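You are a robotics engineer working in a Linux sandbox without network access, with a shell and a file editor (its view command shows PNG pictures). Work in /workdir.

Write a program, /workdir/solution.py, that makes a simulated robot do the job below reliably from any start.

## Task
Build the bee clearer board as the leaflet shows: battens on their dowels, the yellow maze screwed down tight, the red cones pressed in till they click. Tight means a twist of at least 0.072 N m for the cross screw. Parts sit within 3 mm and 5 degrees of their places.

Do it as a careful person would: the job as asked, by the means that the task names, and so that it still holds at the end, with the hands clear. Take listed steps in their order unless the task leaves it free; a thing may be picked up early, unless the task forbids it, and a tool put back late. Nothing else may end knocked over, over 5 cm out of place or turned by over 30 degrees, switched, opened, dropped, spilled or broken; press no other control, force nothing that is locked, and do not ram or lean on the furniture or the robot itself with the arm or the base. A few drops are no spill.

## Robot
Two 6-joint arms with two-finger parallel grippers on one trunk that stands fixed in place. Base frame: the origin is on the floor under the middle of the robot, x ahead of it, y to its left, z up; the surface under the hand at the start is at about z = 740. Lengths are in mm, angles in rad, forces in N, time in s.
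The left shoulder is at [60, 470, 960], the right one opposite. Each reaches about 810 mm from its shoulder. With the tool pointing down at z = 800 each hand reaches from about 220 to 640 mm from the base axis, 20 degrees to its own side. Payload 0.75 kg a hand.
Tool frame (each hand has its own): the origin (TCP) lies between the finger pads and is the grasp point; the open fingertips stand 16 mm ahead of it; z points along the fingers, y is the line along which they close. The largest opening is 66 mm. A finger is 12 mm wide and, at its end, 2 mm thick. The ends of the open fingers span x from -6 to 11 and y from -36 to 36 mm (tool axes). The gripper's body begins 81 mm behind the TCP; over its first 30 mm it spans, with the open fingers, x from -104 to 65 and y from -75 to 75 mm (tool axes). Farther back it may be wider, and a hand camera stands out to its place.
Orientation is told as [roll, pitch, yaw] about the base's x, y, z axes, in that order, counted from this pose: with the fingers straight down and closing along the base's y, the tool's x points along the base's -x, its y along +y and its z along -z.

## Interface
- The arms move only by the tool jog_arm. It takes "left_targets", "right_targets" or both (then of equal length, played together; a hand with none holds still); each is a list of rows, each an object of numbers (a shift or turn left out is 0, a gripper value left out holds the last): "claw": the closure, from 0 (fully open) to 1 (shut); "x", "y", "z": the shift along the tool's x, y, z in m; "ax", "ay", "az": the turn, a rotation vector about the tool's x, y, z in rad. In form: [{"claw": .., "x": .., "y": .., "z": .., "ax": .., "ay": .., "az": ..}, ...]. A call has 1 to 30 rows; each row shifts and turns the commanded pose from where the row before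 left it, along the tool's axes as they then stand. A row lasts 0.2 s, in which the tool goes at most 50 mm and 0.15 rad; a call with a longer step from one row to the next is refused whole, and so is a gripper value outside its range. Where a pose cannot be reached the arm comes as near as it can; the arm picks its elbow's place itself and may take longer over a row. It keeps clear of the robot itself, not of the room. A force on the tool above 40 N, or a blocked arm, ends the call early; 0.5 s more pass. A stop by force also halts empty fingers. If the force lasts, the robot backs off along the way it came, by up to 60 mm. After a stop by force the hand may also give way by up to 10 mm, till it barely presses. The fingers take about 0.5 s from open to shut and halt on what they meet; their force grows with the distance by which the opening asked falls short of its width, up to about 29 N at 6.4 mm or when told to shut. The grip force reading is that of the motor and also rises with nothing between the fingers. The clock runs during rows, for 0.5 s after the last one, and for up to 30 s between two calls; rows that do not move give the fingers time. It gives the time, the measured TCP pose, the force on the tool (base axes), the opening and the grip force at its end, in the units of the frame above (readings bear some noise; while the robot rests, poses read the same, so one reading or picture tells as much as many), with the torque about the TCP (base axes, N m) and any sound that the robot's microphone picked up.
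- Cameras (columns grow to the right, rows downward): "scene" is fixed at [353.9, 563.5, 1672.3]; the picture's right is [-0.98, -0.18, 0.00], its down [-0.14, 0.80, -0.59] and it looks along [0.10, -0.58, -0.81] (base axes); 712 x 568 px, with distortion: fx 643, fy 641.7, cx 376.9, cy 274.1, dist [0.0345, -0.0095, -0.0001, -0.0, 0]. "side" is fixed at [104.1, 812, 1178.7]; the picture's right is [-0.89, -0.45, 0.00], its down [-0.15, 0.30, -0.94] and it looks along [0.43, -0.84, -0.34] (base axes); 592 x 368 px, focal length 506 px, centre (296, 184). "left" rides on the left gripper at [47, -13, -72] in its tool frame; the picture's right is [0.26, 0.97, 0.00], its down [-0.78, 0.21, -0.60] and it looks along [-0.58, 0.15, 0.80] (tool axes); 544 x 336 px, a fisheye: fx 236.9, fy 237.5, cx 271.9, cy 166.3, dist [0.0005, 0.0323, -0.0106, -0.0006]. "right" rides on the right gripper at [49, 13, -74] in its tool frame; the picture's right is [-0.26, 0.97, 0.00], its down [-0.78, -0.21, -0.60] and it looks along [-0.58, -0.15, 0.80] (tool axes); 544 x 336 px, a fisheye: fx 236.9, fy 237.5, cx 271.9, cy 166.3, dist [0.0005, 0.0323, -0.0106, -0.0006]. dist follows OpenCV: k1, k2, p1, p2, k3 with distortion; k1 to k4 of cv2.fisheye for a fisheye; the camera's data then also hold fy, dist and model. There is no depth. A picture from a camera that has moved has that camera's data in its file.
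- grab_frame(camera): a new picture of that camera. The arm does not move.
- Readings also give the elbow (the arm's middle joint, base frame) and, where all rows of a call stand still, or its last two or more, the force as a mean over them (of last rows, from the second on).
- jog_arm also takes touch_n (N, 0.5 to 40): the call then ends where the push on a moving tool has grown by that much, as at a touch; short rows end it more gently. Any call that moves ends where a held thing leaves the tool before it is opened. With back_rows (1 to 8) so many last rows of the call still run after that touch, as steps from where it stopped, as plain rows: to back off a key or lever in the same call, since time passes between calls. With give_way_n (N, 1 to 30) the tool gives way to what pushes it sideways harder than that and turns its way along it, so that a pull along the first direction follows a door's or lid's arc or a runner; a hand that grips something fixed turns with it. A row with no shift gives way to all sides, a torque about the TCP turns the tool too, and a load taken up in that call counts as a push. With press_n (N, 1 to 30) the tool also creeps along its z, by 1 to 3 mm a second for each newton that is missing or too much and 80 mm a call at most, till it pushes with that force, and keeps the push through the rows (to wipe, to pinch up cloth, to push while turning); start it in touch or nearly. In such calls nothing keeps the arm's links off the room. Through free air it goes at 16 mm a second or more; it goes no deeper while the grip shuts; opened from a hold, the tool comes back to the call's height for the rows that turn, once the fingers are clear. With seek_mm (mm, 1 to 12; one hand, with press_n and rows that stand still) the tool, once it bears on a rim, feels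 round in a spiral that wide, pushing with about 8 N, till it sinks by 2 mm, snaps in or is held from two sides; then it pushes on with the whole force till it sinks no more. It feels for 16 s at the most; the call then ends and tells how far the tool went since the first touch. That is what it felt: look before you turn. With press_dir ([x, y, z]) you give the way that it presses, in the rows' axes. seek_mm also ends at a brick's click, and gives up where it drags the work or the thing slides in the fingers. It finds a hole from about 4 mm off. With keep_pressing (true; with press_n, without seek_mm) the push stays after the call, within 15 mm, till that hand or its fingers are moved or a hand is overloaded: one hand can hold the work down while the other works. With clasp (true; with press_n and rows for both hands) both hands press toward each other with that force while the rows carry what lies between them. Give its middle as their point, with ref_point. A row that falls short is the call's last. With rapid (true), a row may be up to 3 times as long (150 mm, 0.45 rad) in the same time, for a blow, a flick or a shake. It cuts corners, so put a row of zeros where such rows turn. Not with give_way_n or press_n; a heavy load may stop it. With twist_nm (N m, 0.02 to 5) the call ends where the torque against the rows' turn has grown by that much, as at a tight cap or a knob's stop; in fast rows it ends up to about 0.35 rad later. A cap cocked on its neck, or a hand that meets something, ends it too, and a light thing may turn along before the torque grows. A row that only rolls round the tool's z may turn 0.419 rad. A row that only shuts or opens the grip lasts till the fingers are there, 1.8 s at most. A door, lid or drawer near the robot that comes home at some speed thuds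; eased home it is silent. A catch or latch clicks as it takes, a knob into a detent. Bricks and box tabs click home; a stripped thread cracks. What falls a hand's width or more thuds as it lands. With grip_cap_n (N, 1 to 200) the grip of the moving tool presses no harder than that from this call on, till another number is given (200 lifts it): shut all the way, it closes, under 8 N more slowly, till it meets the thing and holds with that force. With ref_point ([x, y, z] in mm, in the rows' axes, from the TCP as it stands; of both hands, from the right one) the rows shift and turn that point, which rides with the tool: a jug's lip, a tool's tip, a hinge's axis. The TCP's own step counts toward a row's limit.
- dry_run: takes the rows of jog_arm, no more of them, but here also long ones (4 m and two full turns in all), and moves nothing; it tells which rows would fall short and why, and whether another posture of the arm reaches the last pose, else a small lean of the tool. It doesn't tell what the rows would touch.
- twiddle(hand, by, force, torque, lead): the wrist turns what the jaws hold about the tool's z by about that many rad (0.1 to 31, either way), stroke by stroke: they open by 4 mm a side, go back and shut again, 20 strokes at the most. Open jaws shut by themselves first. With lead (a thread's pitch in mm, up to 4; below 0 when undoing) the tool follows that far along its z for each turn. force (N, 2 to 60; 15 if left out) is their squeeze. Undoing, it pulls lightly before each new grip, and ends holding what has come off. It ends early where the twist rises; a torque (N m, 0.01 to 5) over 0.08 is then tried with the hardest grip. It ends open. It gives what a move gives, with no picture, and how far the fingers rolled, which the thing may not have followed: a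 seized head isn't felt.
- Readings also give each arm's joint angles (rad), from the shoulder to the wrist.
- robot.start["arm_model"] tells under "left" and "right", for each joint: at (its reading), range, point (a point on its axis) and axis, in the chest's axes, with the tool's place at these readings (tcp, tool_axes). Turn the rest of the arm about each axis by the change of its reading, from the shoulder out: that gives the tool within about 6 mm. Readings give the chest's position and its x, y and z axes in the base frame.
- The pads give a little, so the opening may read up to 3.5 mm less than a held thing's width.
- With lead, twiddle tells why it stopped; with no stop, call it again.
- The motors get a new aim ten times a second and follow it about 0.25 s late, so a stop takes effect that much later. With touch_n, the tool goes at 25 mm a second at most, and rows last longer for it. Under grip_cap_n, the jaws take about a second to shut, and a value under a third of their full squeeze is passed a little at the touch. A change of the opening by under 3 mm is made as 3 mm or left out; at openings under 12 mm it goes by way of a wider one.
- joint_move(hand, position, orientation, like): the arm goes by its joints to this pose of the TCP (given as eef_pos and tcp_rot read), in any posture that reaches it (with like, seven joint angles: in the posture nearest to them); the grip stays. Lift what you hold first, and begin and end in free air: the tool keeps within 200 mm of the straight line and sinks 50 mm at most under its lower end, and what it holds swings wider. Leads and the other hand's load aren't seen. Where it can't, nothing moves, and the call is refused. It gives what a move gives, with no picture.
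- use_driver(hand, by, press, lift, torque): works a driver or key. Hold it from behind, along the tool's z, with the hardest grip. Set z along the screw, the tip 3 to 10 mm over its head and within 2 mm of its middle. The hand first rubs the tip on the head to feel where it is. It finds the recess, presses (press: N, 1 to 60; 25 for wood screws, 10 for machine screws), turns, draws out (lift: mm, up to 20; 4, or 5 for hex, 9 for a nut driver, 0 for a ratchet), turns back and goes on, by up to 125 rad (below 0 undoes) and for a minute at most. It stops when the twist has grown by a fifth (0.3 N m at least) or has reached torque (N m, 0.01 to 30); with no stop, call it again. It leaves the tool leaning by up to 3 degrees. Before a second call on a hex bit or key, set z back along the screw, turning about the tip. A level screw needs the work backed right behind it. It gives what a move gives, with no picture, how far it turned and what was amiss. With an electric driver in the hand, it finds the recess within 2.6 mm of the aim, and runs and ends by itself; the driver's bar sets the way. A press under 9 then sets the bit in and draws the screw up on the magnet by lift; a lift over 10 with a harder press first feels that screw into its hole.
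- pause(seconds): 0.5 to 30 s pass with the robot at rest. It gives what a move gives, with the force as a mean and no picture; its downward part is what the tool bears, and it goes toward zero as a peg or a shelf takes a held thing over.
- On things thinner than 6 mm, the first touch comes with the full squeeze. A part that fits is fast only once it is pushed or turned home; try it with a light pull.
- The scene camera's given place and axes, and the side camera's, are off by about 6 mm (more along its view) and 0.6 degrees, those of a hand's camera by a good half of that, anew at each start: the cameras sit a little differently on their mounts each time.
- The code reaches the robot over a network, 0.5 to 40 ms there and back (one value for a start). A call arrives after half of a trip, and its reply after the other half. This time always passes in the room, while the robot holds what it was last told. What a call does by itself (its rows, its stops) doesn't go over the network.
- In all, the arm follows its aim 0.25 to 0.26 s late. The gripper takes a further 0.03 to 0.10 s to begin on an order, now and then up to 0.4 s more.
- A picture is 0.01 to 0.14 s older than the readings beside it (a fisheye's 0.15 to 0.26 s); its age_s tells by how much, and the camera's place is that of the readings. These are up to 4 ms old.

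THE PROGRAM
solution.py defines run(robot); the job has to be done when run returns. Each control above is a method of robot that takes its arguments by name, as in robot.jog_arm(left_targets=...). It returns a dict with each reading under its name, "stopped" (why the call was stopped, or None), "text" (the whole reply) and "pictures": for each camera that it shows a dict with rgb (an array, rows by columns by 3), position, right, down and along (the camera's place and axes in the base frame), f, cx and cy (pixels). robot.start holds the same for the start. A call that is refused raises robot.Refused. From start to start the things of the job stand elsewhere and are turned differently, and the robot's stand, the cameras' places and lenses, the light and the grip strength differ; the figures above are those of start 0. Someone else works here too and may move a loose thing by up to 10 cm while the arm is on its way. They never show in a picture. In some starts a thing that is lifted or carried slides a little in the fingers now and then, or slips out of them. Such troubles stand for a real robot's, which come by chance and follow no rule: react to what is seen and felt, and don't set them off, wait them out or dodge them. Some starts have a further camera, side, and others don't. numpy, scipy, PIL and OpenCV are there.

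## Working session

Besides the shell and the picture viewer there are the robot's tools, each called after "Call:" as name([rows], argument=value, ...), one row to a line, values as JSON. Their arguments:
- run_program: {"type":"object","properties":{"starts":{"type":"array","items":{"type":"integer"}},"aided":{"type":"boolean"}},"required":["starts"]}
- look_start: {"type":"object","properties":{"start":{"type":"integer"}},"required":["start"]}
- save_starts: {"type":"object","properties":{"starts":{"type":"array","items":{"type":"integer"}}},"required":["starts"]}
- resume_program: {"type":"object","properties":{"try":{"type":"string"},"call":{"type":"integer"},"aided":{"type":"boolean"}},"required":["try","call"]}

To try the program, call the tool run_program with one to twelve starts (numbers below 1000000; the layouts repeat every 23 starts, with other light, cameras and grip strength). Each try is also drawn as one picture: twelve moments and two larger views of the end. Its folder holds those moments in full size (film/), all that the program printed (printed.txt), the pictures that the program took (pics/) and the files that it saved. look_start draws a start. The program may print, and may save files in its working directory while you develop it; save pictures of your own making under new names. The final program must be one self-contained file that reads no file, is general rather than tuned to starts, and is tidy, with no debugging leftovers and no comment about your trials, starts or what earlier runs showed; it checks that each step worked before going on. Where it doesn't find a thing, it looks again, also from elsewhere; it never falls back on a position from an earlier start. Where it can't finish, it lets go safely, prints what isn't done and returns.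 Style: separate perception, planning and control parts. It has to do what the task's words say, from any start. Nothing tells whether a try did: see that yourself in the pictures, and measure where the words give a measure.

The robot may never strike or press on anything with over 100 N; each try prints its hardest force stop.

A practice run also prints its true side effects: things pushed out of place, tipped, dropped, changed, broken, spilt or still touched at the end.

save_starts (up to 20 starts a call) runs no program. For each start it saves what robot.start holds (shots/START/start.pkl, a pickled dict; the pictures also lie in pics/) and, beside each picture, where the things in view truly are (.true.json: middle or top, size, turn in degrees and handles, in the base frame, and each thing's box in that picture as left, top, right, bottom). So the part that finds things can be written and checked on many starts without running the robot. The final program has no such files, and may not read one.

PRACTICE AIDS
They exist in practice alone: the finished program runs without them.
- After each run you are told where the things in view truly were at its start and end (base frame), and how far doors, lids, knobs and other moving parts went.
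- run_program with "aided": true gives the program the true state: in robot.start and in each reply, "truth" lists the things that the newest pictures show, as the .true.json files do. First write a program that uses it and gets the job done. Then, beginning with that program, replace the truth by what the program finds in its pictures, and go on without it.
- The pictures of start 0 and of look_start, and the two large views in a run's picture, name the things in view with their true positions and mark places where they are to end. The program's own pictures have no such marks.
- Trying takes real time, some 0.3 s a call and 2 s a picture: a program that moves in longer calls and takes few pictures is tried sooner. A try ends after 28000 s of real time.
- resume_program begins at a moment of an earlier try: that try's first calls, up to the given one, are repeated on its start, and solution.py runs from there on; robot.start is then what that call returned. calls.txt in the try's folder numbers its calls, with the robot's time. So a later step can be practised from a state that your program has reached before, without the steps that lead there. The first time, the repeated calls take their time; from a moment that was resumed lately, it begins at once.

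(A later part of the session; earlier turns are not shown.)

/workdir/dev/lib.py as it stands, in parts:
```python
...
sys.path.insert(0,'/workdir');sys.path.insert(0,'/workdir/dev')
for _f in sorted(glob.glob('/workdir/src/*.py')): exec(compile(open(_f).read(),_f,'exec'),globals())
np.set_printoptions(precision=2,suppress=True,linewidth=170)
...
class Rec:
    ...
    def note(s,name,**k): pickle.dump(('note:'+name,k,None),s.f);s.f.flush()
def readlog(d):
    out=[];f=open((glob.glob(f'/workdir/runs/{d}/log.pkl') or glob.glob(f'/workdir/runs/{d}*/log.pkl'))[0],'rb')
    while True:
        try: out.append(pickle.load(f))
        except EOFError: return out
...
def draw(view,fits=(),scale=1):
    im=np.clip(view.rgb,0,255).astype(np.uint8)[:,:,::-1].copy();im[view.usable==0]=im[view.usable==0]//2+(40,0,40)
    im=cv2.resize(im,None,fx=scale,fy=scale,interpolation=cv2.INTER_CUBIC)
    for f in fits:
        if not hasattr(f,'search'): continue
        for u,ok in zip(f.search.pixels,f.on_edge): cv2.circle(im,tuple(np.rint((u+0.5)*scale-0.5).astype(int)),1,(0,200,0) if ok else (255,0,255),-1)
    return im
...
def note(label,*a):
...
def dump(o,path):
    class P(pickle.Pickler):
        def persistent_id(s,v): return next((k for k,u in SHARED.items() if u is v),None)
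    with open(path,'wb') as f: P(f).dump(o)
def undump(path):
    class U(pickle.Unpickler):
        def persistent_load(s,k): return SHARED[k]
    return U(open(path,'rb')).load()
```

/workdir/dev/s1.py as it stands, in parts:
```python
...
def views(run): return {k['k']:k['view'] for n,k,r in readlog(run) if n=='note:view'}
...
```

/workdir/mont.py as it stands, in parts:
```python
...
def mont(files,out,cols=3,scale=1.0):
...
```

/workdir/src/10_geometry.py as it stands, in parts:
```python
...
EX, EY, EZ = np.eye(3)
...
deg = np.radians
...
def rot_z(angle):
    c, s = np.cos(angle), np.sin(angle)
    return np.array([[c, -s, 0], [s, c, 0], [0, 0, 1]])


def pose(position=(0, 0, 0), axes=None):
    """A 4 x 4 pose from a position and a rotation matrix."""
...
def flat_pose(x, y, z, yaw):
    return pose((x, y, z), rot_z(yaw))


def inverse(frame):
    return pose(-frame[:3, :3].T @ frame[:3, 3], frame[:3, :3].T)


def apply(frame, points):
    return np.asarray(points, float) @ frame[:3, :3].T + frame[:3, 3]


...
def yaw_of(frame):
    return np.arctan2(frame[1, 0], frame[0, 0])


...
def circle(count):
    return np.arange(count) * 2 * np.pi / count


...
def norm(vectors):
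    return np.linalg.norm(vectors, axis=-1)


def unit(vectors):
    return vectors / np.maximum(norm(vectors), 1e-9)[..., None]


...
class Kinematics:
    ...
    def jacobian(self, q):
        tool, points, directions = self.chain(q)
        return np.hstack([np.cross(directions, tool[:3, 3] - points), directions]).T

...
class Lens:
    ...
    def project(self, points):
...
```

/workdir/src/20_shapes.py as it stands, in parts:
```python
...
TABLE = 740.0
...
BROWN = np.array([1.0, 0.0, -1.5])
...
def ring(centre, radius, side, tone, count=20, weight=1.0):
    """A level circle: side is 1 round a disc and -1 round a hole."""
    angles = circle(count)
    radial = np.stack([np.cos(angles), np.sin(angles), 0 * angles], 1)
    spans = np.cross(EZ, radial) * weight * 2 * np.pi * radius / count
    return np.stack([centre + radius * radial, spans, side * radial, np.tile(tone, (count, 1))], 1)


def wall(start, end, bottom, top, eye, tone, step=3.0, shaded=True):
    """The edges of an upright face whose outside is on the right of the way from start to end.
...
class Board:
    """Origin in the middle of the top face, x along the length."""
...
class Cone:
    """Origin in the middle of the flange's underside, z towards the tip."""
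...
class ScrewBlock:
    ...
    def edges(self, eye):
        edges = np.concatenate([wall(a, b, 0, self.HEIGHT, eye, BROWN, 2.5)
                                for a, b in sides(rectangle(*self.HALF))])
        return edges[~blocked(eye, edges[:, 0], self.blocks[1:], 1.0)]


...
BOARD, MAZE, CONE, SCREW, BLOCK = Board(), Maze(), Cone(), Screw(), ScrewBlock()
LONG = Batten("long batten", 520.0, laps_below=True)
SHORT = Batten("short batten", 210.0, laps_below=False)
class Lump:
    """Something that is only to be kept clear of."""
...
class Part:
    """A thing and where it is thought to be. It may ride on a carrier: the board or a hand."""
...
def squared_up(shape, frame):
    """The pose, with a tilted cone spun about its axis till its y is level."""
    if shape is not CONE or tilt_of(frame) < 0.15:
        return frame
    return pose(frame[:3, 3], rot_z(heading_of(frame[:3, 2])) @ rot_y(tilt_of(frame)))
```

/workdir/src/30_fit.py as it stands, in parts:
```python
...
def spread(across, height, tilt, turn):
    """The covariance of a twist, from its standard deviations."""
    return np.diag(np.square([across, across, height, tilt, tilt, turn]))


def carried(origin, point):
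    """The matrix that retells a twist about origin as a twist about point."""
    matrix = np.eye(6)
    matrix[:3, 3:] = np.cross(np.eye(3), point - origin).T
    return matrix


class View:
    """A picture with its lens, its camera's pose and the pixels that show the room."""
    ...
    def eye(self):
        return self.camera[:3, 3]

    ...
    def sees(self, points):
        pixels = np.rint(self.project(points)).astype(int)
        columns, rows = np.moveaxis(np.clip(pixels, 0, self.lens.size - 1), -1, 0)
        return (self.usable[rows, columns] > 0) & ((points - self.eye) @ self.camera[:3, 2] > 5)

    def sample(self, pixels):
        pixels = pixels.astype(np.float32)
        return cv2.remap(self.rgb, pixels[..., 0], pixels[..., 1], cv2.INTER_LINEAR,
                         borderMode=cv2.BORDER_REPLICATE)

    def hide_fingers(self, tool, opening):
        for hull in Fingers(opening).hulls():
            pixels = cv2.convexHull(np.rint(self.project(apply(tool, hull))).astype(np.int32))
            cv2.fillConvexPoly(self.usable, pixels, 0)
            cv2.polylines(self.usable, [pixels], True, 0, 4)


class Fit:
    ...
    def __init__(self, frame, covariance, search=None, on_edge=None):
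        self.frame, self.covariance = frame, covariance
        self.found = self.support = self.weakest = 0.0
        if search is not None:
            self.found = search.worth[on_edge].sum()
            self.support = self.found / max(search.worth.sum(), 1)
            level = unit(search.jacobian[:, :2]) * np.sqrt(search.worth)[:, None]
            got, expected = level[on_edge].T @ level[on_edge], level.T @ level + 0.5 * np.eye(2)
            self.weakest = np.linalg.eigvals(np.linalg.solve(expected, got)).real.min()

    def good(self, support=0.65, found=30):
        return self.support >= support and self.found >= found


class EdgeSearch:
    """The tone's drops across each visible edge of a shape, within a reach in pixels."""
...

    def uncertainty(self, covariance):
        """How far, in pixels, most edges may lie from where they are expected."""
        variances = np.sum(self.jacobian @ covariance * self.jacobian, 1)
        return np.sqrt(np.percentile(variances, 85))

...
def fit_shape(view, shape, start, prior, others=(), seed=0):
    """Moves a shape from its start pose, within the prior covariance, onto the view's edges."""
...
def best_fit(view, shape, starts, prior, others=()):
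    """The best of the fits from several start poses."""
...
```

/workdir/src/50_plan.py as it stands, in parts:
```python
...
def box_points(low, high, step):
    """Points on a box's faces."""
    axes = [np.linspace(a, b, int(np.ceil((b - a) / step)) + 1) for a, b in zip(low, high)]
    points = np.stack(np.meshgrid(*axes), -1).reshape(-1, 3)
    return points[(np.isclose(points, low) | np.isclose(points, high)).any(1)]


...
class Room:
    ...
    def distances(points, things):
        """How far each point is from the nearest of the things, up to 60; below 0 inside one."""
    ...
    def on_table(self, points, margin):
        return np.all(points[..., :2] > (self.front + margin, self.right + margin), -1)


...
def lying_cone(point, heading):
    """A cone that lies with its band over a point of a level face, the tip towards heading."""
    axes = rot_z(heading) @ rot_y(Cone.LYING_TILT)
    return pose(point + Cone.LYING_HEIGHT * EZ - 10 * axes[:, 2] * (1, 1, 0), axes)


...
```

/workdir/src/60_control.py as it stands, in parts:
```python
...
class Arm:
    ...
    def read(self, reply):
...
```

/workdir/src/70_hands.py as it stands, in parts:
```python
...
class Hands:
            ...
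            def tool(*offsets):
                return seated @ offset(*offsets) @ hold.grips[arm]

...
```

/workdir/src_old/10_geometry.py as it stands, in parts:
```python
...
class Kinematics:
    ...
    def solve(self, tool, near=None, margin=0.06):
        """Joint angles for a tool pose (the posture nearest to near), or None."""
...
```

```bash
cd /workdir; python - <<'E'
s=open('src/10_geometry.py').read()
s=s.replace('''    return np.linalg.norm(vectors, axis=-1)
''','''    return np.sqrt(np.einsum("...i,...i", vectors, vectors))


def cross(a, b):
    a, b = np.asarray(a), np.asarray(b)
    return a[..., [1, 2, 0]] * b[..., [2, 0, 1]] - a[..., [2, 0, 1]] * b[..., [1, 2, 0]]
''')
open('src/10_geometry.py','w').write(s)
import glob
for f in glob.glob('src/*.py'):
    s=open(f).read();open(f,'w').write(s.replace('np.cross(','cross('))
s=open('src/20_shapes.py').read()
s=s.replace("wall(a, b, 0, self.HEIGHT, eye, BROWN, 2.5)","wall(a, b, 0, self.HEIGHT, eye, BROWN, 2.5, shaded=False)")
open('src/20_shapes.py','w').write(s)
s=open('src/30_fit.py').read()
s=s.replace('''            level = unit(search.jacobian[:, :2]) * np.sqrt(search.worth)[:, None]
            got, expected = level[on_edge].T @ level[on_edge], level.T @ level + 0.5 * np.eye(2)
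            self.weakest = np.linalg.eigvals(np.linalg.solve(expected, got)).real.min()
''','''            expected = search.hold() + 0.5 * np.eye(2)
            self.weakest = np.linalg.eigvals(np.linalg.solve(expected, search.hold(on_edge))).real.min()
''')
s=s.replace('''    def uncertainty(self, covariance):''','''    def hold(self, chosen=slice(None)):
        """How firmly the chosen edges fix the shape in the two level directions."""
        level = unit(self.jacobian[chosen, :2])
        return level.T * self.worth[chosen] @ level

    def uncertainty(self, covariance):''')
open('src/30_fit.py','w').write(s)
E
cat > src/40_find.py <<'E'


# ======================================================================================
# Perception: finding things on the table
# ======================================================================================

class Chart:
    """The table from above, pieced together from views; the closest view counts most."""

    LOW, HIGH = np.array([170.0, -760.0]), np.array([900.0, 640.0])

    def __init__(self, views, cell=3.0):
        self.views, self.cell = views, cell
        self.xs, self.ys = (np.arange(low, high, cell) for low, high in zip(self.LOW, self.HIGH))
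        self.points = np.stack(np.meshgrid(self.xs, self.ys, [TABLE + Board.THICK], indexing="ij"), -1)[:, :, 0]
        self.colours, sharpness = [], []
        for view in views:
            sight = self.points - view.eye
            seen = ndimage.minimum_filter(view.sees(self.points), 3)
            sharpness.append(seen * -sight[..., 2] * 300 ** 2 / norm(sight) ** 3)
            self.colours.append(view.sample(view.project(self.points)))
        self.sharpness = np.array(sharpness, np.float32)
        self.seen = self.sharpness.max(0) > 0.06

    def blend(self, feature, favour=4.0):
        """A feature of each view's colours, averaged with favour for the sharper views."""
        weights = self.sharpness ** favour
        total = sum(weight * feature(colours) for weight, colours in zip(weights, self.colours))
        return total / (weights.sum(0) + 0.03 ** favour)

    def _rise(self, tone, axis):
        def rise(colours):
            slopes = np.gradient(cv2.GaussianBlur(colours @ np.float32(tone), (0, 0), 0.7))
            return slopes[axis] / (np.hypot(*slopes) + 9)
        return cv2.GaussianBlur(self.blend(rise), (0, 0), 0.8)

    def outline_scores(self, shape):
        """For each cell, how well the shape's outline matches round it at best, and at which yaw."""
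        edges = shape.edges(5000 * EZ)
        half = int(norm(edges[:, 0, :2]).max() / self.cell) + 2
        rises = [np.pad(self._rise(edges[0, 3], axis), half) for axis in (0, 1)]
        edges = edges[::1 + len(edges) // 60]
        pulls = -unit(edges[:, 2]) / len(edges)
        (rows, columns), yaws = self.seen.shape, np.arange(0, np.pi, min(2.2 / half, 0.1))
        scores = np.zeros((len(yaws), rows, columns), np.float32)
        for score, yaw in zip(scores, yaws):
            cells = np.rint(edges[:, 0] @ rot_z(yaw).T / self.cell).astype(int) + half
            for (row, column, _), pull in zip(cells, pulls @ rot_z(yaw).T):
                for rise, weight in zip(rises, pull):
                    cv2.scaleAdd(rise[row:row + rows, column:column + columns], weight, score, score)
        return scores.max(0), yaws[scores.argmax(0)]

    def redness(self):
        feature = self.blend(lambda c: c @ np.float32([1, -2, 1]) / (c.sum(-1) + 30))
        return cv2.GaussianBlur(np.clip(feature, 0, 0.5), (0, 0), 7 / self.cell)

    def peaks(self, scores, least, count):
        """The cells of the highest peaks."""
        top = (scores == ndimage.maximum_filter(scores, int(20 / self.cell) | 1)) & (scores > least)
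        return [tuple(cell) for cell in np.argwhere(top)[np.argsort(-scores[top])[:count]]]

    def unlike_table(self):
        """The share of the views in which each cell is not the bare blue-grey table."""
        def unlike(colours):
            red, green, blue = np.moveaxis(cv2.GaussianBlur(colours, (0, 0), 0.7), -1, 0) + 8
            blueness, light = np.log(blue / red), np.log(green)
            table = (blueness > 0.03) & self.seen
            usual = np.median(blueness[table]) if table.any() else 0.2
            around = cv2.medianBlur(np.uint8(40 * light), int(100 / self.cell) | 1) / 40
            return (blueness < 0.3 * usual - 0.06) | (blueness > usual + 0.3) | (light < around - 0.6)
        return self.blend(unlike, 1.0)


def resting_height(point, board):
    """The height of what is under a point: the board or the table."""
    on_board = np.all(np.abs(apply(inverse(board.frame), point)[:2]) < Board.HALF)
    return TABLE + Board.THICK * on_board


def fit_in_views(views, shape, starts, prior, others):
    """Fits a shape in the views that show it best, one after the other. Gives its support and pose."""
    def shown(view):
        return np.linalg.det(EdgeSearch(view, shape, starts[0], others).hold() + 0.1 * np.eye(2))

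    def latest(chain):
        return max(chain[::-1], key=lambda fit: fit.good(0.6, 8))

    first, *more = sorted(views, key=shown, reverse=True)[:3]
    best = (0.0, None)
    fits = [fit_shape(first, shape, start, prior, others) for start in starts]
    for fit in sorted(fits, key=lambda fit: -fit.support * fit.found)[:3]:
        chain = [fit]
        for view in more:
            known = latest(chain)
            chain.append(fit_shape(view, shape, known.frame, known.covariance + prior / 10, others))
        found = sum(fit.found for fit in chain)
        support = found / (1 + sum(fit.found / fit.support for fit in chain if fit.found))
        if found > 10 and max(fit.weakest for fit in chain) > 0.5 and support > best[0]:
            best = (support, latest(chain).frame)
    return best


def find_board(views, others, doubt):
    """The board's pose, from the first view that shows it well, or None."""
    for view in views:
        chart = Chart([view], 5.0)
        scores, yaws = chart.outline_scores(BOARD)
        lever = carried(view.eye, chart.points[np.unravel_index(scores.argmax(), scores.shape)])
        prior = spread(6, 1, 0.002, 0.03) + lever @ doubt @ lever.T
        for cell in chart.peaks(scores, 0.1, 4):
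            fit = best_fit(view, BOARD, [pose(chart.points[cell], rot_z(yaws[cell]))] * 3, prior, others)
            note("find board", view, fit, fit.frame)  # DEV
            if fit.good(0.55, 60) and fit.weakest > 0.35:
                sight = fit.frame[:3, 3] - view.eye
                middle = view.eye + sight * (TABLE + Board.THICK - view.eye[2]) / sight[2]
                return pose(middle, rot_z(yaw_of(fit.frame) % np.pi))
    return None


def find_parts(chart, shape, count, room, board):
    """The poses of up to so many things of a shape that the room does not know of yet."""
    if shape is CONE:
        scores, least, prior = chart.redness(), 0.15, spread(6, 0.7, 0.03, 0.25)
    else:
        (scores, yaws), least = chart.outline_scores(shape), 0.35
        prior = spread(3, 0.7, 0.003, 3 / shape.blocks[..., 0].max())
    found = []
    for cell in chart.peaks(scores * room.on_table(chart.points, -20), least, 30):
        point = chart.points[cell] * (1, 1, 0)
        point[2] = resting_height(point, board)
        others = [thing for thing in room.things if not isinstance(thing.shape, Lump)]
        others += [Part(shape, frame) for frame in found]
        taken = room.distances(point[None] + 5 * EZ, [thing for thing in others if thing is not board])
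        if len(found) == count or taken[0] < 3:
            continue
        if shape is CONE:
            starts = [lying_cone(point - 6 * rot_z(heading)[:, 0], heading) for heading in circle(12)]
            starts.append(pose(point + Cone.COLLAR * EZ))
        else:
            starts = [pose(point, rot_z(yaws[cell]))]
        support, frame = fit_in_views(chart.views, shape, starts, prior, others)
        note("find", shape.name, float(scores[cell]), point[:2], float(support))  # DEV
        if support > 0.72:
            found.append(squared_up(shape, frame))
    return found


def find_table_edges(chart, unlike):
    """The x of the table's front edge and the y of its right edge."""
    table = (unlike < 0.4) & chart.seen
    front = chart.xs[np.argmax(table.sum(1) > 250 / chart.cell)]
    right = chart.ys[np.argmax(table.sum(0) > 200 / chart.cell)]
    return front, right


def find_lumps(chart, unlike, room):
    """Boxes round whatever else stands on the table. Only the large ones are taken to be tall."""
    strange = (unlike > 0.75) & room.on_table(chart.points, 12)
    strange[strange] = room.distances(chart.points[strange], room.things) > 11
    strange = ndimage.binary_opening(ndimage.binary_closing(strange, iterations=2), iterations=2)
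    labels, count = ndimage.label(strange)
    lumps = []
    for label in range(1, count + 1):
        middle, sizes, angle = cv2.minAreaRect(np.float32(chart.points[labels == label][:, :2]))
        half = np.array(sizes) / 2 + chart.cell
        height = 270 if half.max() > 150 else 42 if half.min() > 30 else 36
        if half.max() > 16:
            lumps.append(Part(Lump((*-half, 0), (*half, height)), flat_pose(*middle, TABLE, deg(angle))))
    return lumps
E
cat > dev/f1.py <<'E'
from ex import *
import lib
from lay import things
cv2.setNumThreads(1)
def load(s):
    x=undump(f'runs/024_start{s}/cal.ck');L=readlog(f'024_start{s}');views=[];T={}
    for tag,h,q,op,n in x.shots:
        a=x.rig.arms[h];r=L[n][2];v=View(r['pictures'][h],a.model.tool(q)@a.model.mount);v.hide_fingers(a.model.tool(q),op);views.append(v)
    for n,k,r in L:
        for t in r.get('truth',[]): T[(t['name'],tuple(t['centre']))]=t
    return x,views,list(T.values()),L
NAMES={LONG:'long batten',SHORT:'short batten',MAZE:'escape maze',CONE:'escape cone',BLOCK:'cross screw'}
ALL=[1,21,3,4,5,7,10,12,16,19,25,22]
def draw_room(ch,room,im=None):
    im=np.dstack([ch.blend(lambda c:c[...,k]) for k in (2,1,0)]).clip(0,255).astype(np.uint8)[::-1,::-1].copy()
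    P=lambda p:np.rint(np.c_[(ch.HIGH[1]-p[:,1]),(ch.HIGH[0]-p[:,0])]/ch.cell-1).astype(np.int32)
    for t in room.things:
        lo,hi=t.shape.blocks[:,0].min(0),t.shape.blocks[:,1].max(0)
        cv2.polylines(im,[cv2.convexHull(P(apply(t.frame,box_points(lo,hi,1000))))],True,(0,0,255) if hi[2]>100 else (255,0,255) if isinstance(t.shape,Lump) else (0,255,0))
    cv2.polylines(im,[P(np.array([[900,room.right],[room.front,room.right],[room.front,640]]))],False,(255,255,0))
    return im
if __name__=='__main__':
  os.makedirs('/tmp/w',exist_ok=True);ims=[]
  for s in (list(map(int,sys.argv[1:])) or ALL):
    os.chdir('/workdir');x,views,T,L=load(s);os.chdir('/tmp/w');t0=time.time();ch=Chart(views);out=[];open('log.txt','a').write(f'== {s}\n')
    x.room.things=[x.board];u=ch.unlike_table();x.room.front,x.room.right=find_table_edges(ch,u)
    for sh,n in ((LONG,2),(SHORT,2),(MAZE,1),(CONE,4),(BLOCK,1)):
        F=find_parts(ch,sh,n,x.room,x.board);x.room.things+=[Part(sh,f) for f in F];o=sh.name[:5]+('' if len(F)==n else ' MISSING')
        for f in F:
            c=apply(f,(0,0,19.8)) if sh is CONE else f[:3,3];tt=[t for t in T if t['name']==NAMES[sh]]
            if sh is BLOCK: o+=' (%d %d %d)'%(*c[:2],np.degrees(yaw_of(f)));continue
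            t=min(tt,key=lambda t:norm(c[:2]-t['centre'][:2]));o+=' %.0f'%norm(c[:2]-t['centre'][:2])
        out.append(o)
    x.room.things+=find_lumps(ch,u,x.room)
    print(s,'%.1fs'%(time.time()-t0),' | '.join(out),(x.board.frame[:2,3]-(x.room.front,x.room.right)).round())
    ims+=[draw_room(ch,x.room)];dump(x,f'/tmp/w/x{s}.ck')
  mont(ims,'/workdir/v/a.png',3,1.1)
E
rm -f /tmp/w/log.txt; time python dev/f1.py
```

```text
1 9.5s long  2 1 | short 2 2 | maze 1 | cone 1 2 3 1 | screw MISSING [279. 462.]
21 13.3s long  1 2 | short 1 1 | maze 1 | cone 3 4 2 1 | screw (718 -429 90) [290. 465.]
3 14.1s long  1 2 | short 6 5 | maze 2 | cone 3 5 1 5 | screw MISSING [278. 516.]
4 10.5s long  1 1 | short 0 1 | maze 1 | cone 2 2 1 0 | screw MISSING [284. 482.]
5 11.2s long  1 1 | short 1 0 | maze 1 | cone 3 2 1 2 | screw MISSING [279. 471.]
7 11.0s long  1 3 | short 1 1 | maze 2 | cone 3 1 2 4 | screw MISSING [305. 474.]
10 12.4s long  2 1 | short 2 1 | maze 0 | cone 3 1 2 1 | screw MISSING [281. 472.]
12 12.1s long  1 0 | short 3 2 | maze 2 | cone 2 1 1 1 | screw MISSING [252. 470.]
16 10.3s long  1 2 | short 2 3 | maze 5 | cone 5 3 4 6 | screw MISSING [290. 485.]
19 10.8s long  1 1 | short 1 0 | maze 1 | cone 2 2 2 1 | screw MISSING [259. 478.]
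25 8.7s long  1 3 | short 2 2 | maze MISSING | cone 4 1 4 6 | screw (714 -432 89) [295. 482.]
22 8.5s long  2 2 | short 2 3 | maze 1 | cone 2 3 2 1 | screw (668 -480 89) [273. 460.]
real	2m17.721s
user	2m54.241s
sys	0m12.421s
```

```bash
cd /workdir; ls runs/012_start0 runs/034_start0; cat runs/012_start0/solution.py; echo ------; cat runs/028_start0/solution.py
```

```text
runs/012_start0:
calls.txt
checkpoints.txt
film
film.png
in.ck
log.pkl
log.txt
pics
printed.txt
solution.py
v

runs/034_start0:
calls.txt
film
film.png
log.pkl
log.txt
pics
printed.txt
solution.py
v
import sys;sys.path.insert(0,'/workdir/dev')
from ex import *
def run(robot):
    x=X.load('010_start0/hover',robot);rig=x.rig;a=x.R;grip=x.grip
    yaw=x.az(a,apply(x.board.frame,(-70,0,0)));maze=x.maze
    if maze.frame[:3,0]@x.board.frame[:3,0]<0: maze.frame=maze.frame@pose(axes=rot_z(np.pi))
    A=tool_axes(yaw,deg(12));screw=Part(SCREW,None)
    def tip(): return apply(a.tool@grip,(0,0,-16))
    def hole(): return apply(maze.frame,(-70,0,10))
    def goal(d): return pose(hole()+d-A@apply(grip,(0,0,-16)),A)
    def measure():
        nonlocal grip
        rig.glide({a:goal((0,0,6))});rig.glide({a:goal((0,-22,6))});screw.frame=a.tool@grip
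        x.others=[maze];x.cal.board_may_have_moved(0.5,0.002);v=x.seeboard(a);v.camera=a.tool@a.model.mount;screw.frame=a.tool@grip
        x.seepart(a,screw,np.diag(np.square([.7,.7,.3,.04,.04,.001])),'screw',v=v);grip=inverse(a.tool)@screw.frame;x.log('tip',apply(grip,(0,0,-16)),grip[:3,2])
        x.seepart(a,maze,spread(1,1,0.004,0.01),'maze',[screw],v=v)
    measure();done=0
    for trial in range(12):
        J=a.kinematics.jacobian(a.q)[:,1];v=J[:3]+np.cross(J[3:],tip()-a.tool[:3,3]);rate=-v[2];v=v/v[2]
        rig.glide({a:goal(v*2.5)})
        for k in range(10):
            e=tip()-hole();h=e[2];miss=e-v*h
            if norm(miss)<0.4 and 1.0<h<4.5: break
            rig.swing({a:a.correction(goal(v*np.clip(h,1.5,4)))})
        q0=a.q;rig.swing({a:a.q+np.eye(6)[1]*(h+3)/rate},free=False);e=tip()-hole()
        x.log('settle',k,miss.round(1),'h %.1f'%h,'peck',e.round(1),a.force,((a.q-q0)*1e3).round())
        if e[2]<-1.8:
            done+=1;x.pic(rig.look(a),(),'in')
            if done==6 or trial>9: break
        rig.glide({a:shifted(a.tool,(0,0,5))})
        if trial%4==3: measure()
    for d in (-6,-9): rig.glide({a:goal((0,0,d))},free=False);x.log('down',tip()-hole(),a.force)
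    x.pic(rig.look(a),(),'in');x.grip=grip;x.save('in')
------
import sys;sys.path.insert(0,'/workdir/dev')
from ex import *
class Fake:
    def __init__(s,robot,st): s.__dict__.update(r=robot,start=st,Refused=robot.Refused)
    def __getattr__(s,n): return getattr(s.r,n)
def run(robot): trial(X.load('027_start0/cal',robot))
def trial(x):
    rig=x.rig;a=x.R;H=x.hands;E=2.0
    az=heading_of(apply(x.board.frame,(-70,0,0))-a.shoulder);B=x.board.frame
    def G(h,yaw): return pose(apply(B,(-70,0,26+h)),tool_axes(yaw))@pose((-E,0,0))
    def yaw():
        r=x.robot.grab_frame(camera='right');return [t['yaw'] for t in r.get('truth',[]) if t['name']=='cross screw' and t['centre'][0]<600]
    def turn(by,n,rows=1,**k):
        c=a.kinematics.forward(a.aim)@pose((E,0,0));T=[]
        for i in range(n):
            rig.send({a:a.rows_for([a.kinematics.postures(c@pose(axes=rot_z(by*(i+(j+1)/rows)/n))@pose((-E,0,0)))[0] for j in range(rows)])},**k);T.append(rig.reply['right_ft_torque'][2])
        return np.mean(T)*1e3
    def go(h,y,opening=18):
        nonlocal B
        rig.set_opening([a],30);rig.glide({a:G(12,y)});x.sight.board_was_touched();v=rig.look(a);B=x.sight.board_in(a,v);Y=yaw()
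        rig.set_opening([a],opening);rig.glide({a:G(h+3,y)});rig.settle({a:G(h+3,y)},0.6,1);rig.glide({a:G(h,y)},free=False);rig.settle({a:G(h,y)},0.7,0.7,tries=3);return Y
    H.travel(a,G(30,az))
    def loosen():
        Y=go(0.5,az-0.7);note('yaw',Y);rig.set_opening([a],0,grip_cap_n=200);t=turn(-1.2,1,4);
    def test(cap,by=1.2,n=6,reps=2,**k):
        for _ in range(reps):
            Y=go(0.5,az+0.5);rig.set_opening([a],0,grip_cap_n=cap);f=rig.reply['right_gripper_force'];t=turn(by,n,**k);note('test',cap,n,'yaw before',Y,'grip',f,a.opening,'T',t)
    loosen();loosen();test(12);test(12,reps=1);test(12,n=1,rows=3);test(20);test(20,n=1,rows=3);test(200);test(200,n=1,rows=3)
    note('yaw',go(0.5,az+0.5));note('free',turn(1.2,12));x.save('end')
```

```bash
cd /workdir; grep -E "==|screw|maze" /tmp/w/log.txt | awk '/==/{n=0;print;next} {if(n++<4)print}' | tr '\n' ';' | sed 's/\[0\] find //g; s/;==/\n==/g' | cut -c1-220
cat > dev/f2.py <<'E'
from f1 import *
ims=[]
for s in (1,4,12,22):
    x,views,T,L=load(s);b=x.board.frame[:3,3];sc=[t for t in T if t['name']=='cross screw'];c=np.mean([t['centre'] for t in sc],0)
    F=flat_pose(c[0],c[1],740,np.pi/2)
    for v in sorted(views,key=lambda v:-EdgeSearch(v,BLOCK,F,[]).worth.sum())[:3]:
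        f=fit_shape(v,BLOCK,F,spread(3,.7,.003,.07));u=v.project(F[:3,3]).astype(int);im=draw(v,[f],4);im=np.pad(im,((200,200),(200,200),(0,0)))
        ims.append(im[u[1]*4+200-110:u[1]*4+200+110,u[0]*4+200-190:u[0]*4+200+190]);print(s,round(f.support,2),round(f.weakest,2),(f.frame[:3,3]-F[:3,3]).round(1))
mont(ims,'v/b.png',3)
E
python dev/f2.py
```

```text
== 1;maze 0.60 (491.0 -505.0) 0.99
== 21;maze 0.55 (611.0 -412.0) 0.92;screw block 0.67 (539.0 563.0) 0.00;screw block 0.66 (719.0 -430.0) 0.98
== 3;maze 0.59 (518.0 -427.0) 0.91
== 4;maze 0.57 (548.0 -460.0) 0.96
== 5;maze 0.59 (476.0 -460.0) 0.95
== 7;maze 0.57 (488.0 -469.0) 0.90;screw block 0.64 (485.0 512.0) 0.00;screw block 0.61 (518.0 512.0) 0.00;screw block 0.61 (506.0 512.0) 0.00
== 10;maze 0.58 (695.0 -451.0) 0.94
== 12;maze 0.61 (539.0 -457.0) 0.97
== 16;maze 0.56 (743.0 -457.0) 0.95
== 19;maze 0.57 (542.0 -448.0) 0.96
== 25;maze 0.56 (578.0 -430.0) 0.71;screw block 0.63 (713.0 -433.0) 0.99
== 22;maze 0.61 (536.0 -475.0) 0.97;screw block 0.59 (668.0 -481.0) 0.99;
1 1.0 0.94 [ 1.5 -0.  -0.3]
1 1.0 0.92 [ 1.  -0.4 -0.4]
1 1.0 0.94 [ 1.3 -0.8 -0.4]
4 1.0 0.94 [ 0.5  0.7 -0.8]
4 1.0 0.9 [-0.6  0.3 -0.4]
4 1.0 0.93 [-0.  -0.2 -0.5]
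12 1.0 0.94 [-0.9 -1.7 -0.6]
12 1.0 0.9 [-1.3 -2.2 -0.4]
12 1.0 0.94 [-0.9 -2.5 -0.4]
22 1.0 0.95 [ 0.7 -0.  -0.5]
22 1.0 0.91 [ 0.8 -0.4 -0.3]
22 1.0 0.94 [ 0.8 -0.8 -0.3]
```

View /workdir/v/a.png

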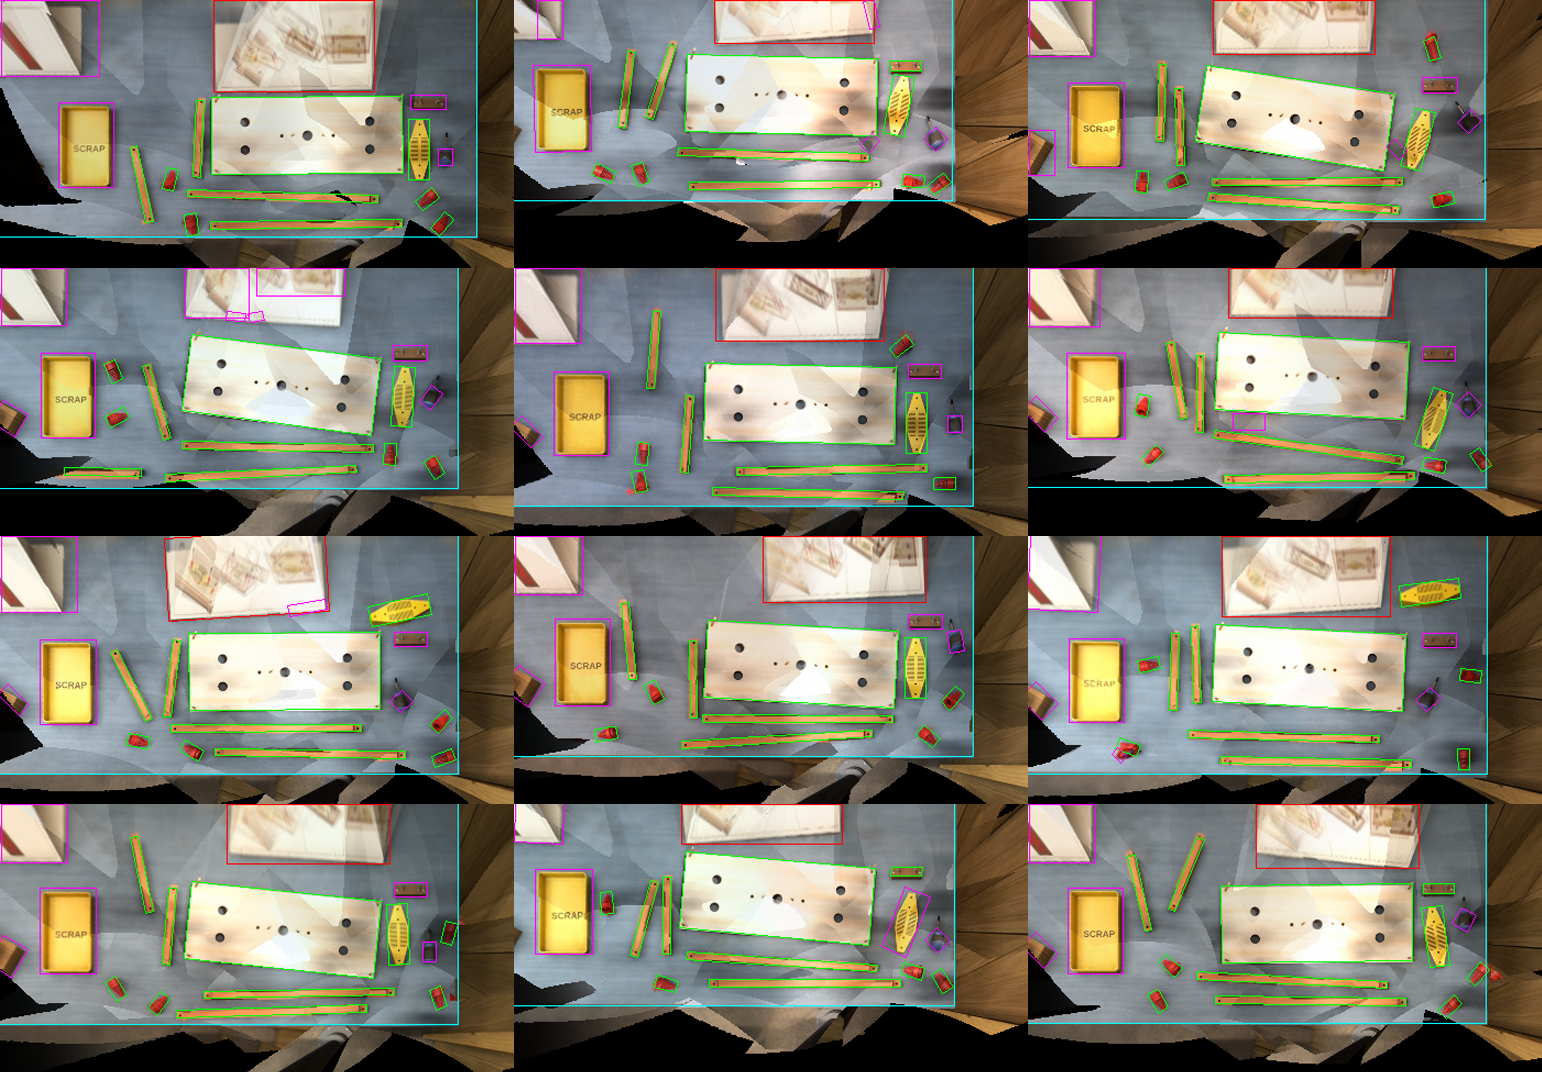

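View /workdir/v/b.png

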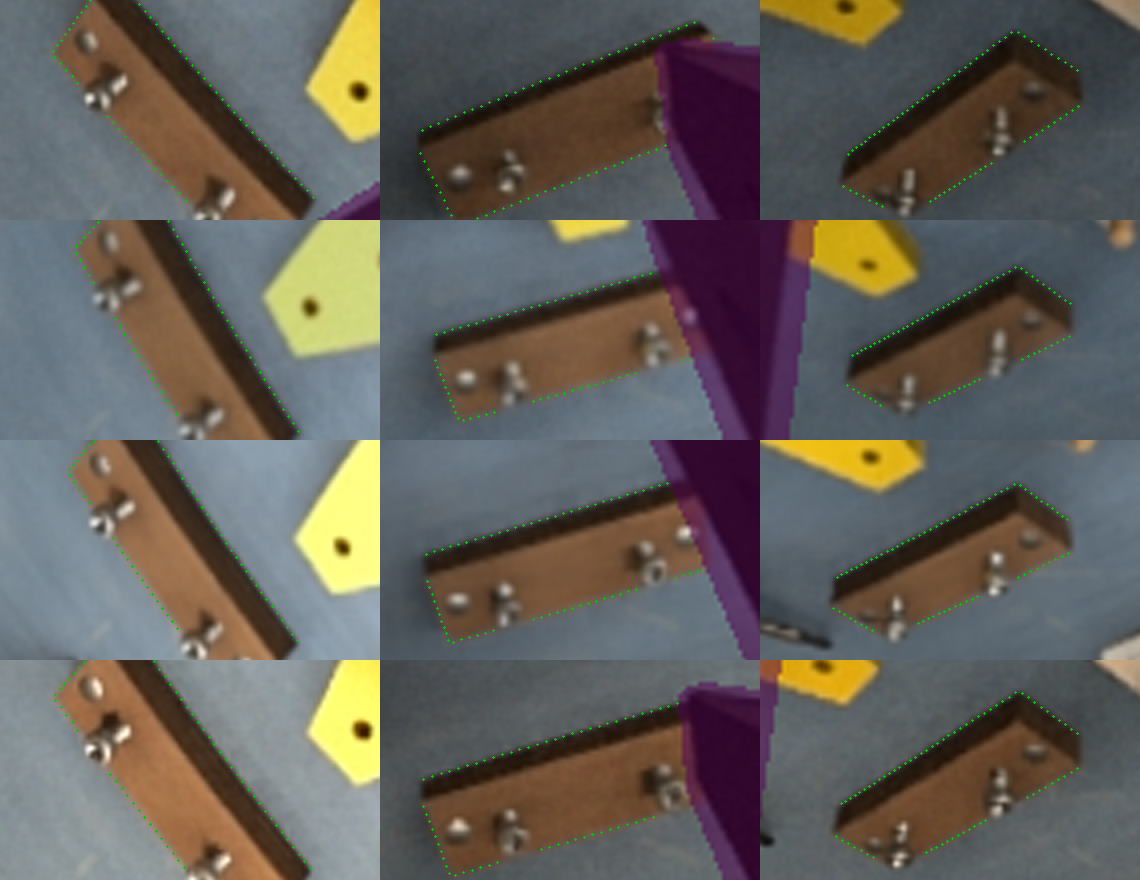

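```bash
cd /workdir; python - <<'E'
s=open('src/40_find.py').read()
a=s.index('    def unlike_table(self):');b=s.index('def resting_height')
s=s[:a]+'''    def unlike_table(self):
        """The shares of the views in which a cell is unlike the blue-grey table: warm or pale, and dark."""
        def unlike(colours):
            red, green, blue = np.moveaxis(cv2.GaussianBlur(colours, (0, 0), 0.7), -1, 0) + 8
            blueness, light = np.log(blue / red), np.log(green)
            table = (blueness > 0.03) & self.seen
            usual, usual_light = (np.median(x[table]) if table.any() else 0 for x in (blueness, light))
            around = cv2.medianBlur(np.uint8(40 * light), int(100 / self.cell) | 1) / 40
            return np.array([(blueness < 0.3 * usual - 0.06) | (light > usual_light + 0.6),
                             (blueness > usual + 0.3) | ((light < around - 0.5) & (blueness > -0.4))])
        return self.blend(unlike, 1.0)


'''+s[b:]
s=s.replace('''    found = []
    for cell in chart.peaks(scores * room.on_table(chart.points, -20), least, 30):
        point = chart.points[cell] * (1, 1, 0)
        point[2] = resting_height(point, board)
        others = [thing for thing in room.things if not isinstance(thing.shape, Lump)]
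        others += [Part(shape, frame) for frame in found]
        taken = room.distances(point[None] + 5 * EZ, [thing for thing in others if thing is not board])
        if len(found) == count or taken[0] < 3:
            continue
''','''    known = [thing for thing in room.things if thing is not board and not isinstance(thing.shape, Lump)]
    scores *= room.on_table(chart.points, -20)
    scores[scores > least] *= room.distances(chart.points[scores > least] + 4 * EZ, known) > 5
    found = []
    for cell in chart.peaks(scores, least, 4 * count + 12):
        point = chart.points[cell] * (1, 1, 0)
        point[2] = resting_height(point, board)
        others = known + [Part(shape, frame) for frame in found]
        if len(found) == count or room.distances(point[None] + 5 * EZ, others)[0] < 3:
            continue
''')
s=s.replace('''        support, frame = fit_in_views(chart.views, shape, starts, prior, others)''','''        askew = spread(0, 4, 0.05, 0) * (point[2] > TABLE)
        support, frame = fit_in_views(chart.views, shape, starts, prior + askew, others + [board])''')
s=s.replace("support > 0.72","support > 0.66")
a=s.index('def find_table_edges')
s=s[:a]+'''def find_table_edges(chart):
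    """The x of the table's front edge and the y of its right edge."""
    table = (chart.unlike_table.sum(0) < 0.4) & chart.seen
    front = chart.xs[np.argmax(table.sum(1) > 250 / chart.cell)]
    right = chart.ys[np.argmax(table.sum(0) > 200 / chart.cell)]
    return front, right


def find_lumps(chart, room):
    """Boxes round whatever else stands on the table; the large and the far ones count as tall."""
    lumps = []
    for unlike, least in zip(chart.unlike_table, (55, 10)):
        strange = (unlike > 0.65) & room.on_table(chart.points, 12)
        strange[strange] = room.distances(chart.points[strange], room.things + lumps) > 9
        strange = ndimage.binary_opening(ndimage.binary_closing(strange, iterations=2), iterations=2)
        labels, count = ndimage.label(strange)
        for label in range(1, count + 1):
            points = chart.points[labels == label][:, :2]
            middle, sizes, angle = cv2.minAreaRect(np.float32(points))
            half = np.array(sizes) / 2 + chart.cell
            height = 270 if half.max() > 150 or points[:, 0].max() > Chart.HIGH[0] - 20 else 38
            if half.max() > least and half.min() > 0.25 * least:
                lumps.append(Part(Lump((*-half, 0), (*half, height)), flat_pose(*middle, TABLE, deg(angle))))
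    return lumps
'''
s=s.replace("    def unlike_table(self):","    @functools.cached_property\n    def unlike_table(self):")
open('src/40_find.py','w').write(s)
s=open('dev/f1.py').read()
s=s.replace("u=ch.unlike_table();","").replace("(ch,u)","(ch)").replace("(ch,u,x.room)","(ch,x.room)")
open('dev/f1.py','w').write(s)
E
rm -f /tmp/w/log.txt; python dev/f1.py; tail -n +3 runs/021_start0/solution.py; echo -----; tail -n +3 runs/023_start0/solution.py; echo ----; tail -n +3 runs/014_start0/solution.py
```

```text
1 12.2s long  2 1 | short 2 2 | maze 1 | cone 1 2 3 1 | screw (618 -530 89) [279. 462.]
21 7.3s long  MISSING | short 335 1 | maze MISSING | cone MISSING 2 1 | screw MISSING [290. -99.]
3 8.1s long  1 2 | short 6 5 | maze 2 | cone 3 5 1 5 | screw (665 -481 89) [278. 516.]
4 9.3s long  1 1 | short 0 1 | maze 1 | cone 2 2 1 0 | screw (666 -479 90) [284. 482.]
5 9.2s long  1 1 | short 1 0 | maze 1 | cone 3 2 1 2 | screw (618 -481 90) [279. 471.]
7 8.8s long  1 3 | short 1 1 | maze 2 | cone 3 1 2 4 | screw (664 -481 89) [305. 474.]
10 8.3s long  2 1 | short 2 1 | maze 0 | cone 3 1 2 1 | screw (618 -481 90) [281. 439.]
12 8.7s long  1 0 | short 3 2 | maze 2 | cone 2 1 1 1 | screw (665 -482 89) [252. 470.]
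16 13.6s long  1 2 | short 2 3 | maze 5 | cone 5 3 4 6 | screw (613 -483 89) [290. 485.]
19 11.7s long  1 1 | short 1 0 | maze 1 | cone 2 2 2 1 | screw (666 -481 90) [259. 478.]
25 10.8s long  1 3 | short 2 2 | maze 4 | cone 4 1 6 4 | screw (714 -432 89) [295. 425.]
22 11.2s long  2 2 | short 2 3 | maze 1 | cone 2 3 2 1 | screw (668 -480 89) [273. 445.]
def run(robot):
    x=X.load('020_start0/first',robot);H=x.hands;room=x.room;arms=[x.L,x.R]
    if 0: room.things+=[Part(Lump((-48,-18,0),(48,18,33)),flat_pose(524,-548,740,deg(31))),Part(BLOCK,flat_pose(667,-480,740,deg(90))),Part(Lump((-105,-70,0),(105,70,24)),flat_pose(545,450,740,0))]
    def both(part,target):
        if part.frame[:3,0]@target[:3,0]<0: part.frame=part.frame@pose(axes=rot_z(np.pi))
        return two_handed_grips(arms,room,part,target)
    def seat_long(part,y):
        seat=pose((0,y,0));H.take(part,both(part,x.board.frame@seat));H.mate(seat,17);H.release(x.board)
        for a in (x.L,x.R): note('seated?',x.sight.off_seat(a,x.rig.look(a),part,seat))
        part.seat=part.local=seat
    near,far=sorted(room.of(LONG),key=lambda p:p.frame[0,3])
    T=x.board.frame@pose((0,45,0));H.take(near,both(near,T));H.put_down(T,x.board);x.save('parked')
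    T=flat_pose(440,-135,749,deg(90));G=both(far,T@far.seat);H.reach_round(far,G);H.shut_on(G,LONG)
    x.rig.glide({a:T@inverse(x.board.frame)@a.tool for a in G},0.3,free=False);x.board.frame=T;x.cal.board_may_have_moved(4,0.015)
    x.rig.set_opening(G,32);H.rise(G,38)
    for a in G: x.sight.board_in(a,x.rig.look(a))
    x.save('pulled')
    seat_long(near,-95);x.save('longs')
    def go(part,m,carrier=None):
        note('move',m.cost,m.arm.hand,np.degrees(tilt_of(DOWN@(part.frame@m.grip.tool)[:3,:3])),m.target[:3,3]);H.take(part,{m.arm:m.grip});H.put_down(m.target,carrier)
    def seat_short(part,xb):
        seats=[flat_pose(xb,0,0,t) for t in (deg(90),deg(-90))];m=best_move(arms,room,part,batten_grips(SHORT),[x.board.frame@s for s in seats]);seat=inverse(x.board.frame)@m.target
        note('move',m.cost,m.arm.hand,np.degrees(tilt_of(DOWN@(part.frame@m.grip.tool)[:3,:3])))
        H.take(part,{m.arm:m.grip});H.mate(seat,8);H.release(x.board);a=m.arm
        note('seated?',x.sight.off_seat(a,x.rig.look(a),part,seat))
        H.travel(a,looking_at(a,m.target[:3,3],190,0.9));note('seated?',x.sight.off_seat(a,x.rig.look(a),part,seat));part.seat=part.local=seat
    s1,s2=sorted(room.of(SHORT),key=lambda p:p.frame[1,3])
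    go(s1,best_move([x.L],room,s1,batten_grips(SHORT),[x.board.frame@flat_pose(70,55,0,t) for t in (0,np.pi)]),x.board);x.save('relayed')
    seat_short(s1,-250);x.save('short1');seat_short(s2,250);x.save('shorts')
    for c in ((451,293),(334,197)):
        H.make_room_for([x.L]);cone=x.cone(x.L,c)
        while tilt_of(cone.frame)>0.5:
            t=time.time();m=cone_move(arms,x.L,room,x.board,cone);note('planned',time.time()-t);go(cone,m)
            if tilt_of(m.target)<0.5: cone.frame=pose(m.target[:3,3]*(1,1,0)+(0,0,m.target[2,3]-3.2))
            cone.frame=x.sight.resting(m.arm,x.rig.look(m.arm),cone,5)
    x.save('stood')
-----
def run(robot):
    x=X.load('022_start0/shorts',robot);H=x.hands;room=x.room;arms=[x.L,x.R];rig=x.rig
    def go(part,m,carrier=None):
        note('move',m.cost,m.arm.hand,np.degrees(tilt_of(DOWN@(part.frame@m.grip.tool)[:3,:3])),m.target[:3,3]);H.take(part,{m.arm:m.grip});H.put_down(m.target,carrier)
    for a,c,hole in ((x.L,(451,293),(170,38)),(x.R,(408,-451),(-170,-38))):
        H.make_room_for([a]);cone=x.cone(a,c)
        while tilt_of(cone.frame)>0.5:
            t=time.time();m=cone_move(arms,a,room,x.board,cone);note('planned',time.time()-t);go(cone,m)
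            if tilt_of(m.target)<0.5: cone.frame=pose(m.target[:3,3]*(1,1,0)+(0,0,m.target[2,3]-3.2))
            cone.frame=x.sight.resting(m.arm,x.rig.look(m.arm),cone,5)
        x.save('stood'+a.hand)
        cone.frame=pose(cone.frame[:3,3])
        m=best_move([a],room,cone,standing_cone_grips(),[x.board.frame@flat_pose(*hole,0,t) for t in circle(12)]);seat=inverse(x.board.frame)@m.target
        H.take(cone,{a:m.grip});goals=H.mate(seat,6.2);note(x.text(),a.opening)
        q0=a.q
        for F in (3,6,10,14,18,22,26,30,35):
            rig.swing({a:a.pressing(q0,(0,0,-F))},free=False);note('press',F,twist_between(goals[a],a.tool)[:3],a.force,a.opening,x.text())
        rig.swing({a:a.q},free=False);H.release(x.board);note('seated?',x.sight.off_seat(a,x.rig.look(a),cone,seat));cone.seat=cone.local=seat
        x.save('in'+a.hand)
----
def run(robot):
    x=X.load('013_start0/standing',robot);rig=x.rig;a=x.R;maze=x.maze
    screw=Part(SCREW,maze.frame@pose((-70,0,15)));az=x.az(a,screw.frame[:3,3])
    def G(h,yaw): return pose(apply(maze.frame,(-70,0,10+16+h)),tool_axes(yaw))
    def see():
        x.cal.board_may_have_moved(1,0.004);x.others=[maze];v=x.seeboard(a);x.seepart(a,maze,spread(1,0.3,0.002,0.01),'maze',[screw],v=v)
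    def roll(by,**k):
        n=int(np.ceil(abs(by)/0.4));rig.send({a:a.rows_for([a.aim+np.eye(6)[5]*by*(i+1)/n for i in range(n)]+[a.aim+np.eye(6)[5]*by])},**k)
    def tq(): return '%.2f lag %.1f'%(rig.reply['right_ft_torque'][2],1e3*(a.aim-a.q)[5])
    rig.glide({a:G(20,az)});roll(-2.5-a.q[5]);h=5.0
    for k in range(13):
        y=az+2.5
        if k%3==0: rig.glide({a:G(h+8,y)});see();rig.settle({a:G(h+8,y)})
        P=G(max(h,0.8),y);rig.glide({a:P});ok=rig.settle({a:P},0.6,0.7);x.pic(rig.look(a),(),'s%d'%k);e=twist_between(a.tool,P)[:3]
        rig.set_opening([a],0,grip_cap_n=15 if k<10 else (20 if k<11 else 200));w=a.opening;f=rig.reply['right_gripper_force']
        out=[]
        for j in range(4 if k>6 else 1): roll(5/(4 if k>6 else 1));out.append(tq())
        x.log(k,ok,e.round(1),w,f,out,a.opening,twist_between(a.tool,P)[:3].round(1),x.text()[60:])
        rig.set_opening([a],18);roll(-5);x.log('   back',tq(),twist_between(a.tool,P)[:3].round(1));h-=0.64
        if k==6: x.save('seven')
    rig.glide({a:G(20,az+2.5)});see();x.save('tight')
```

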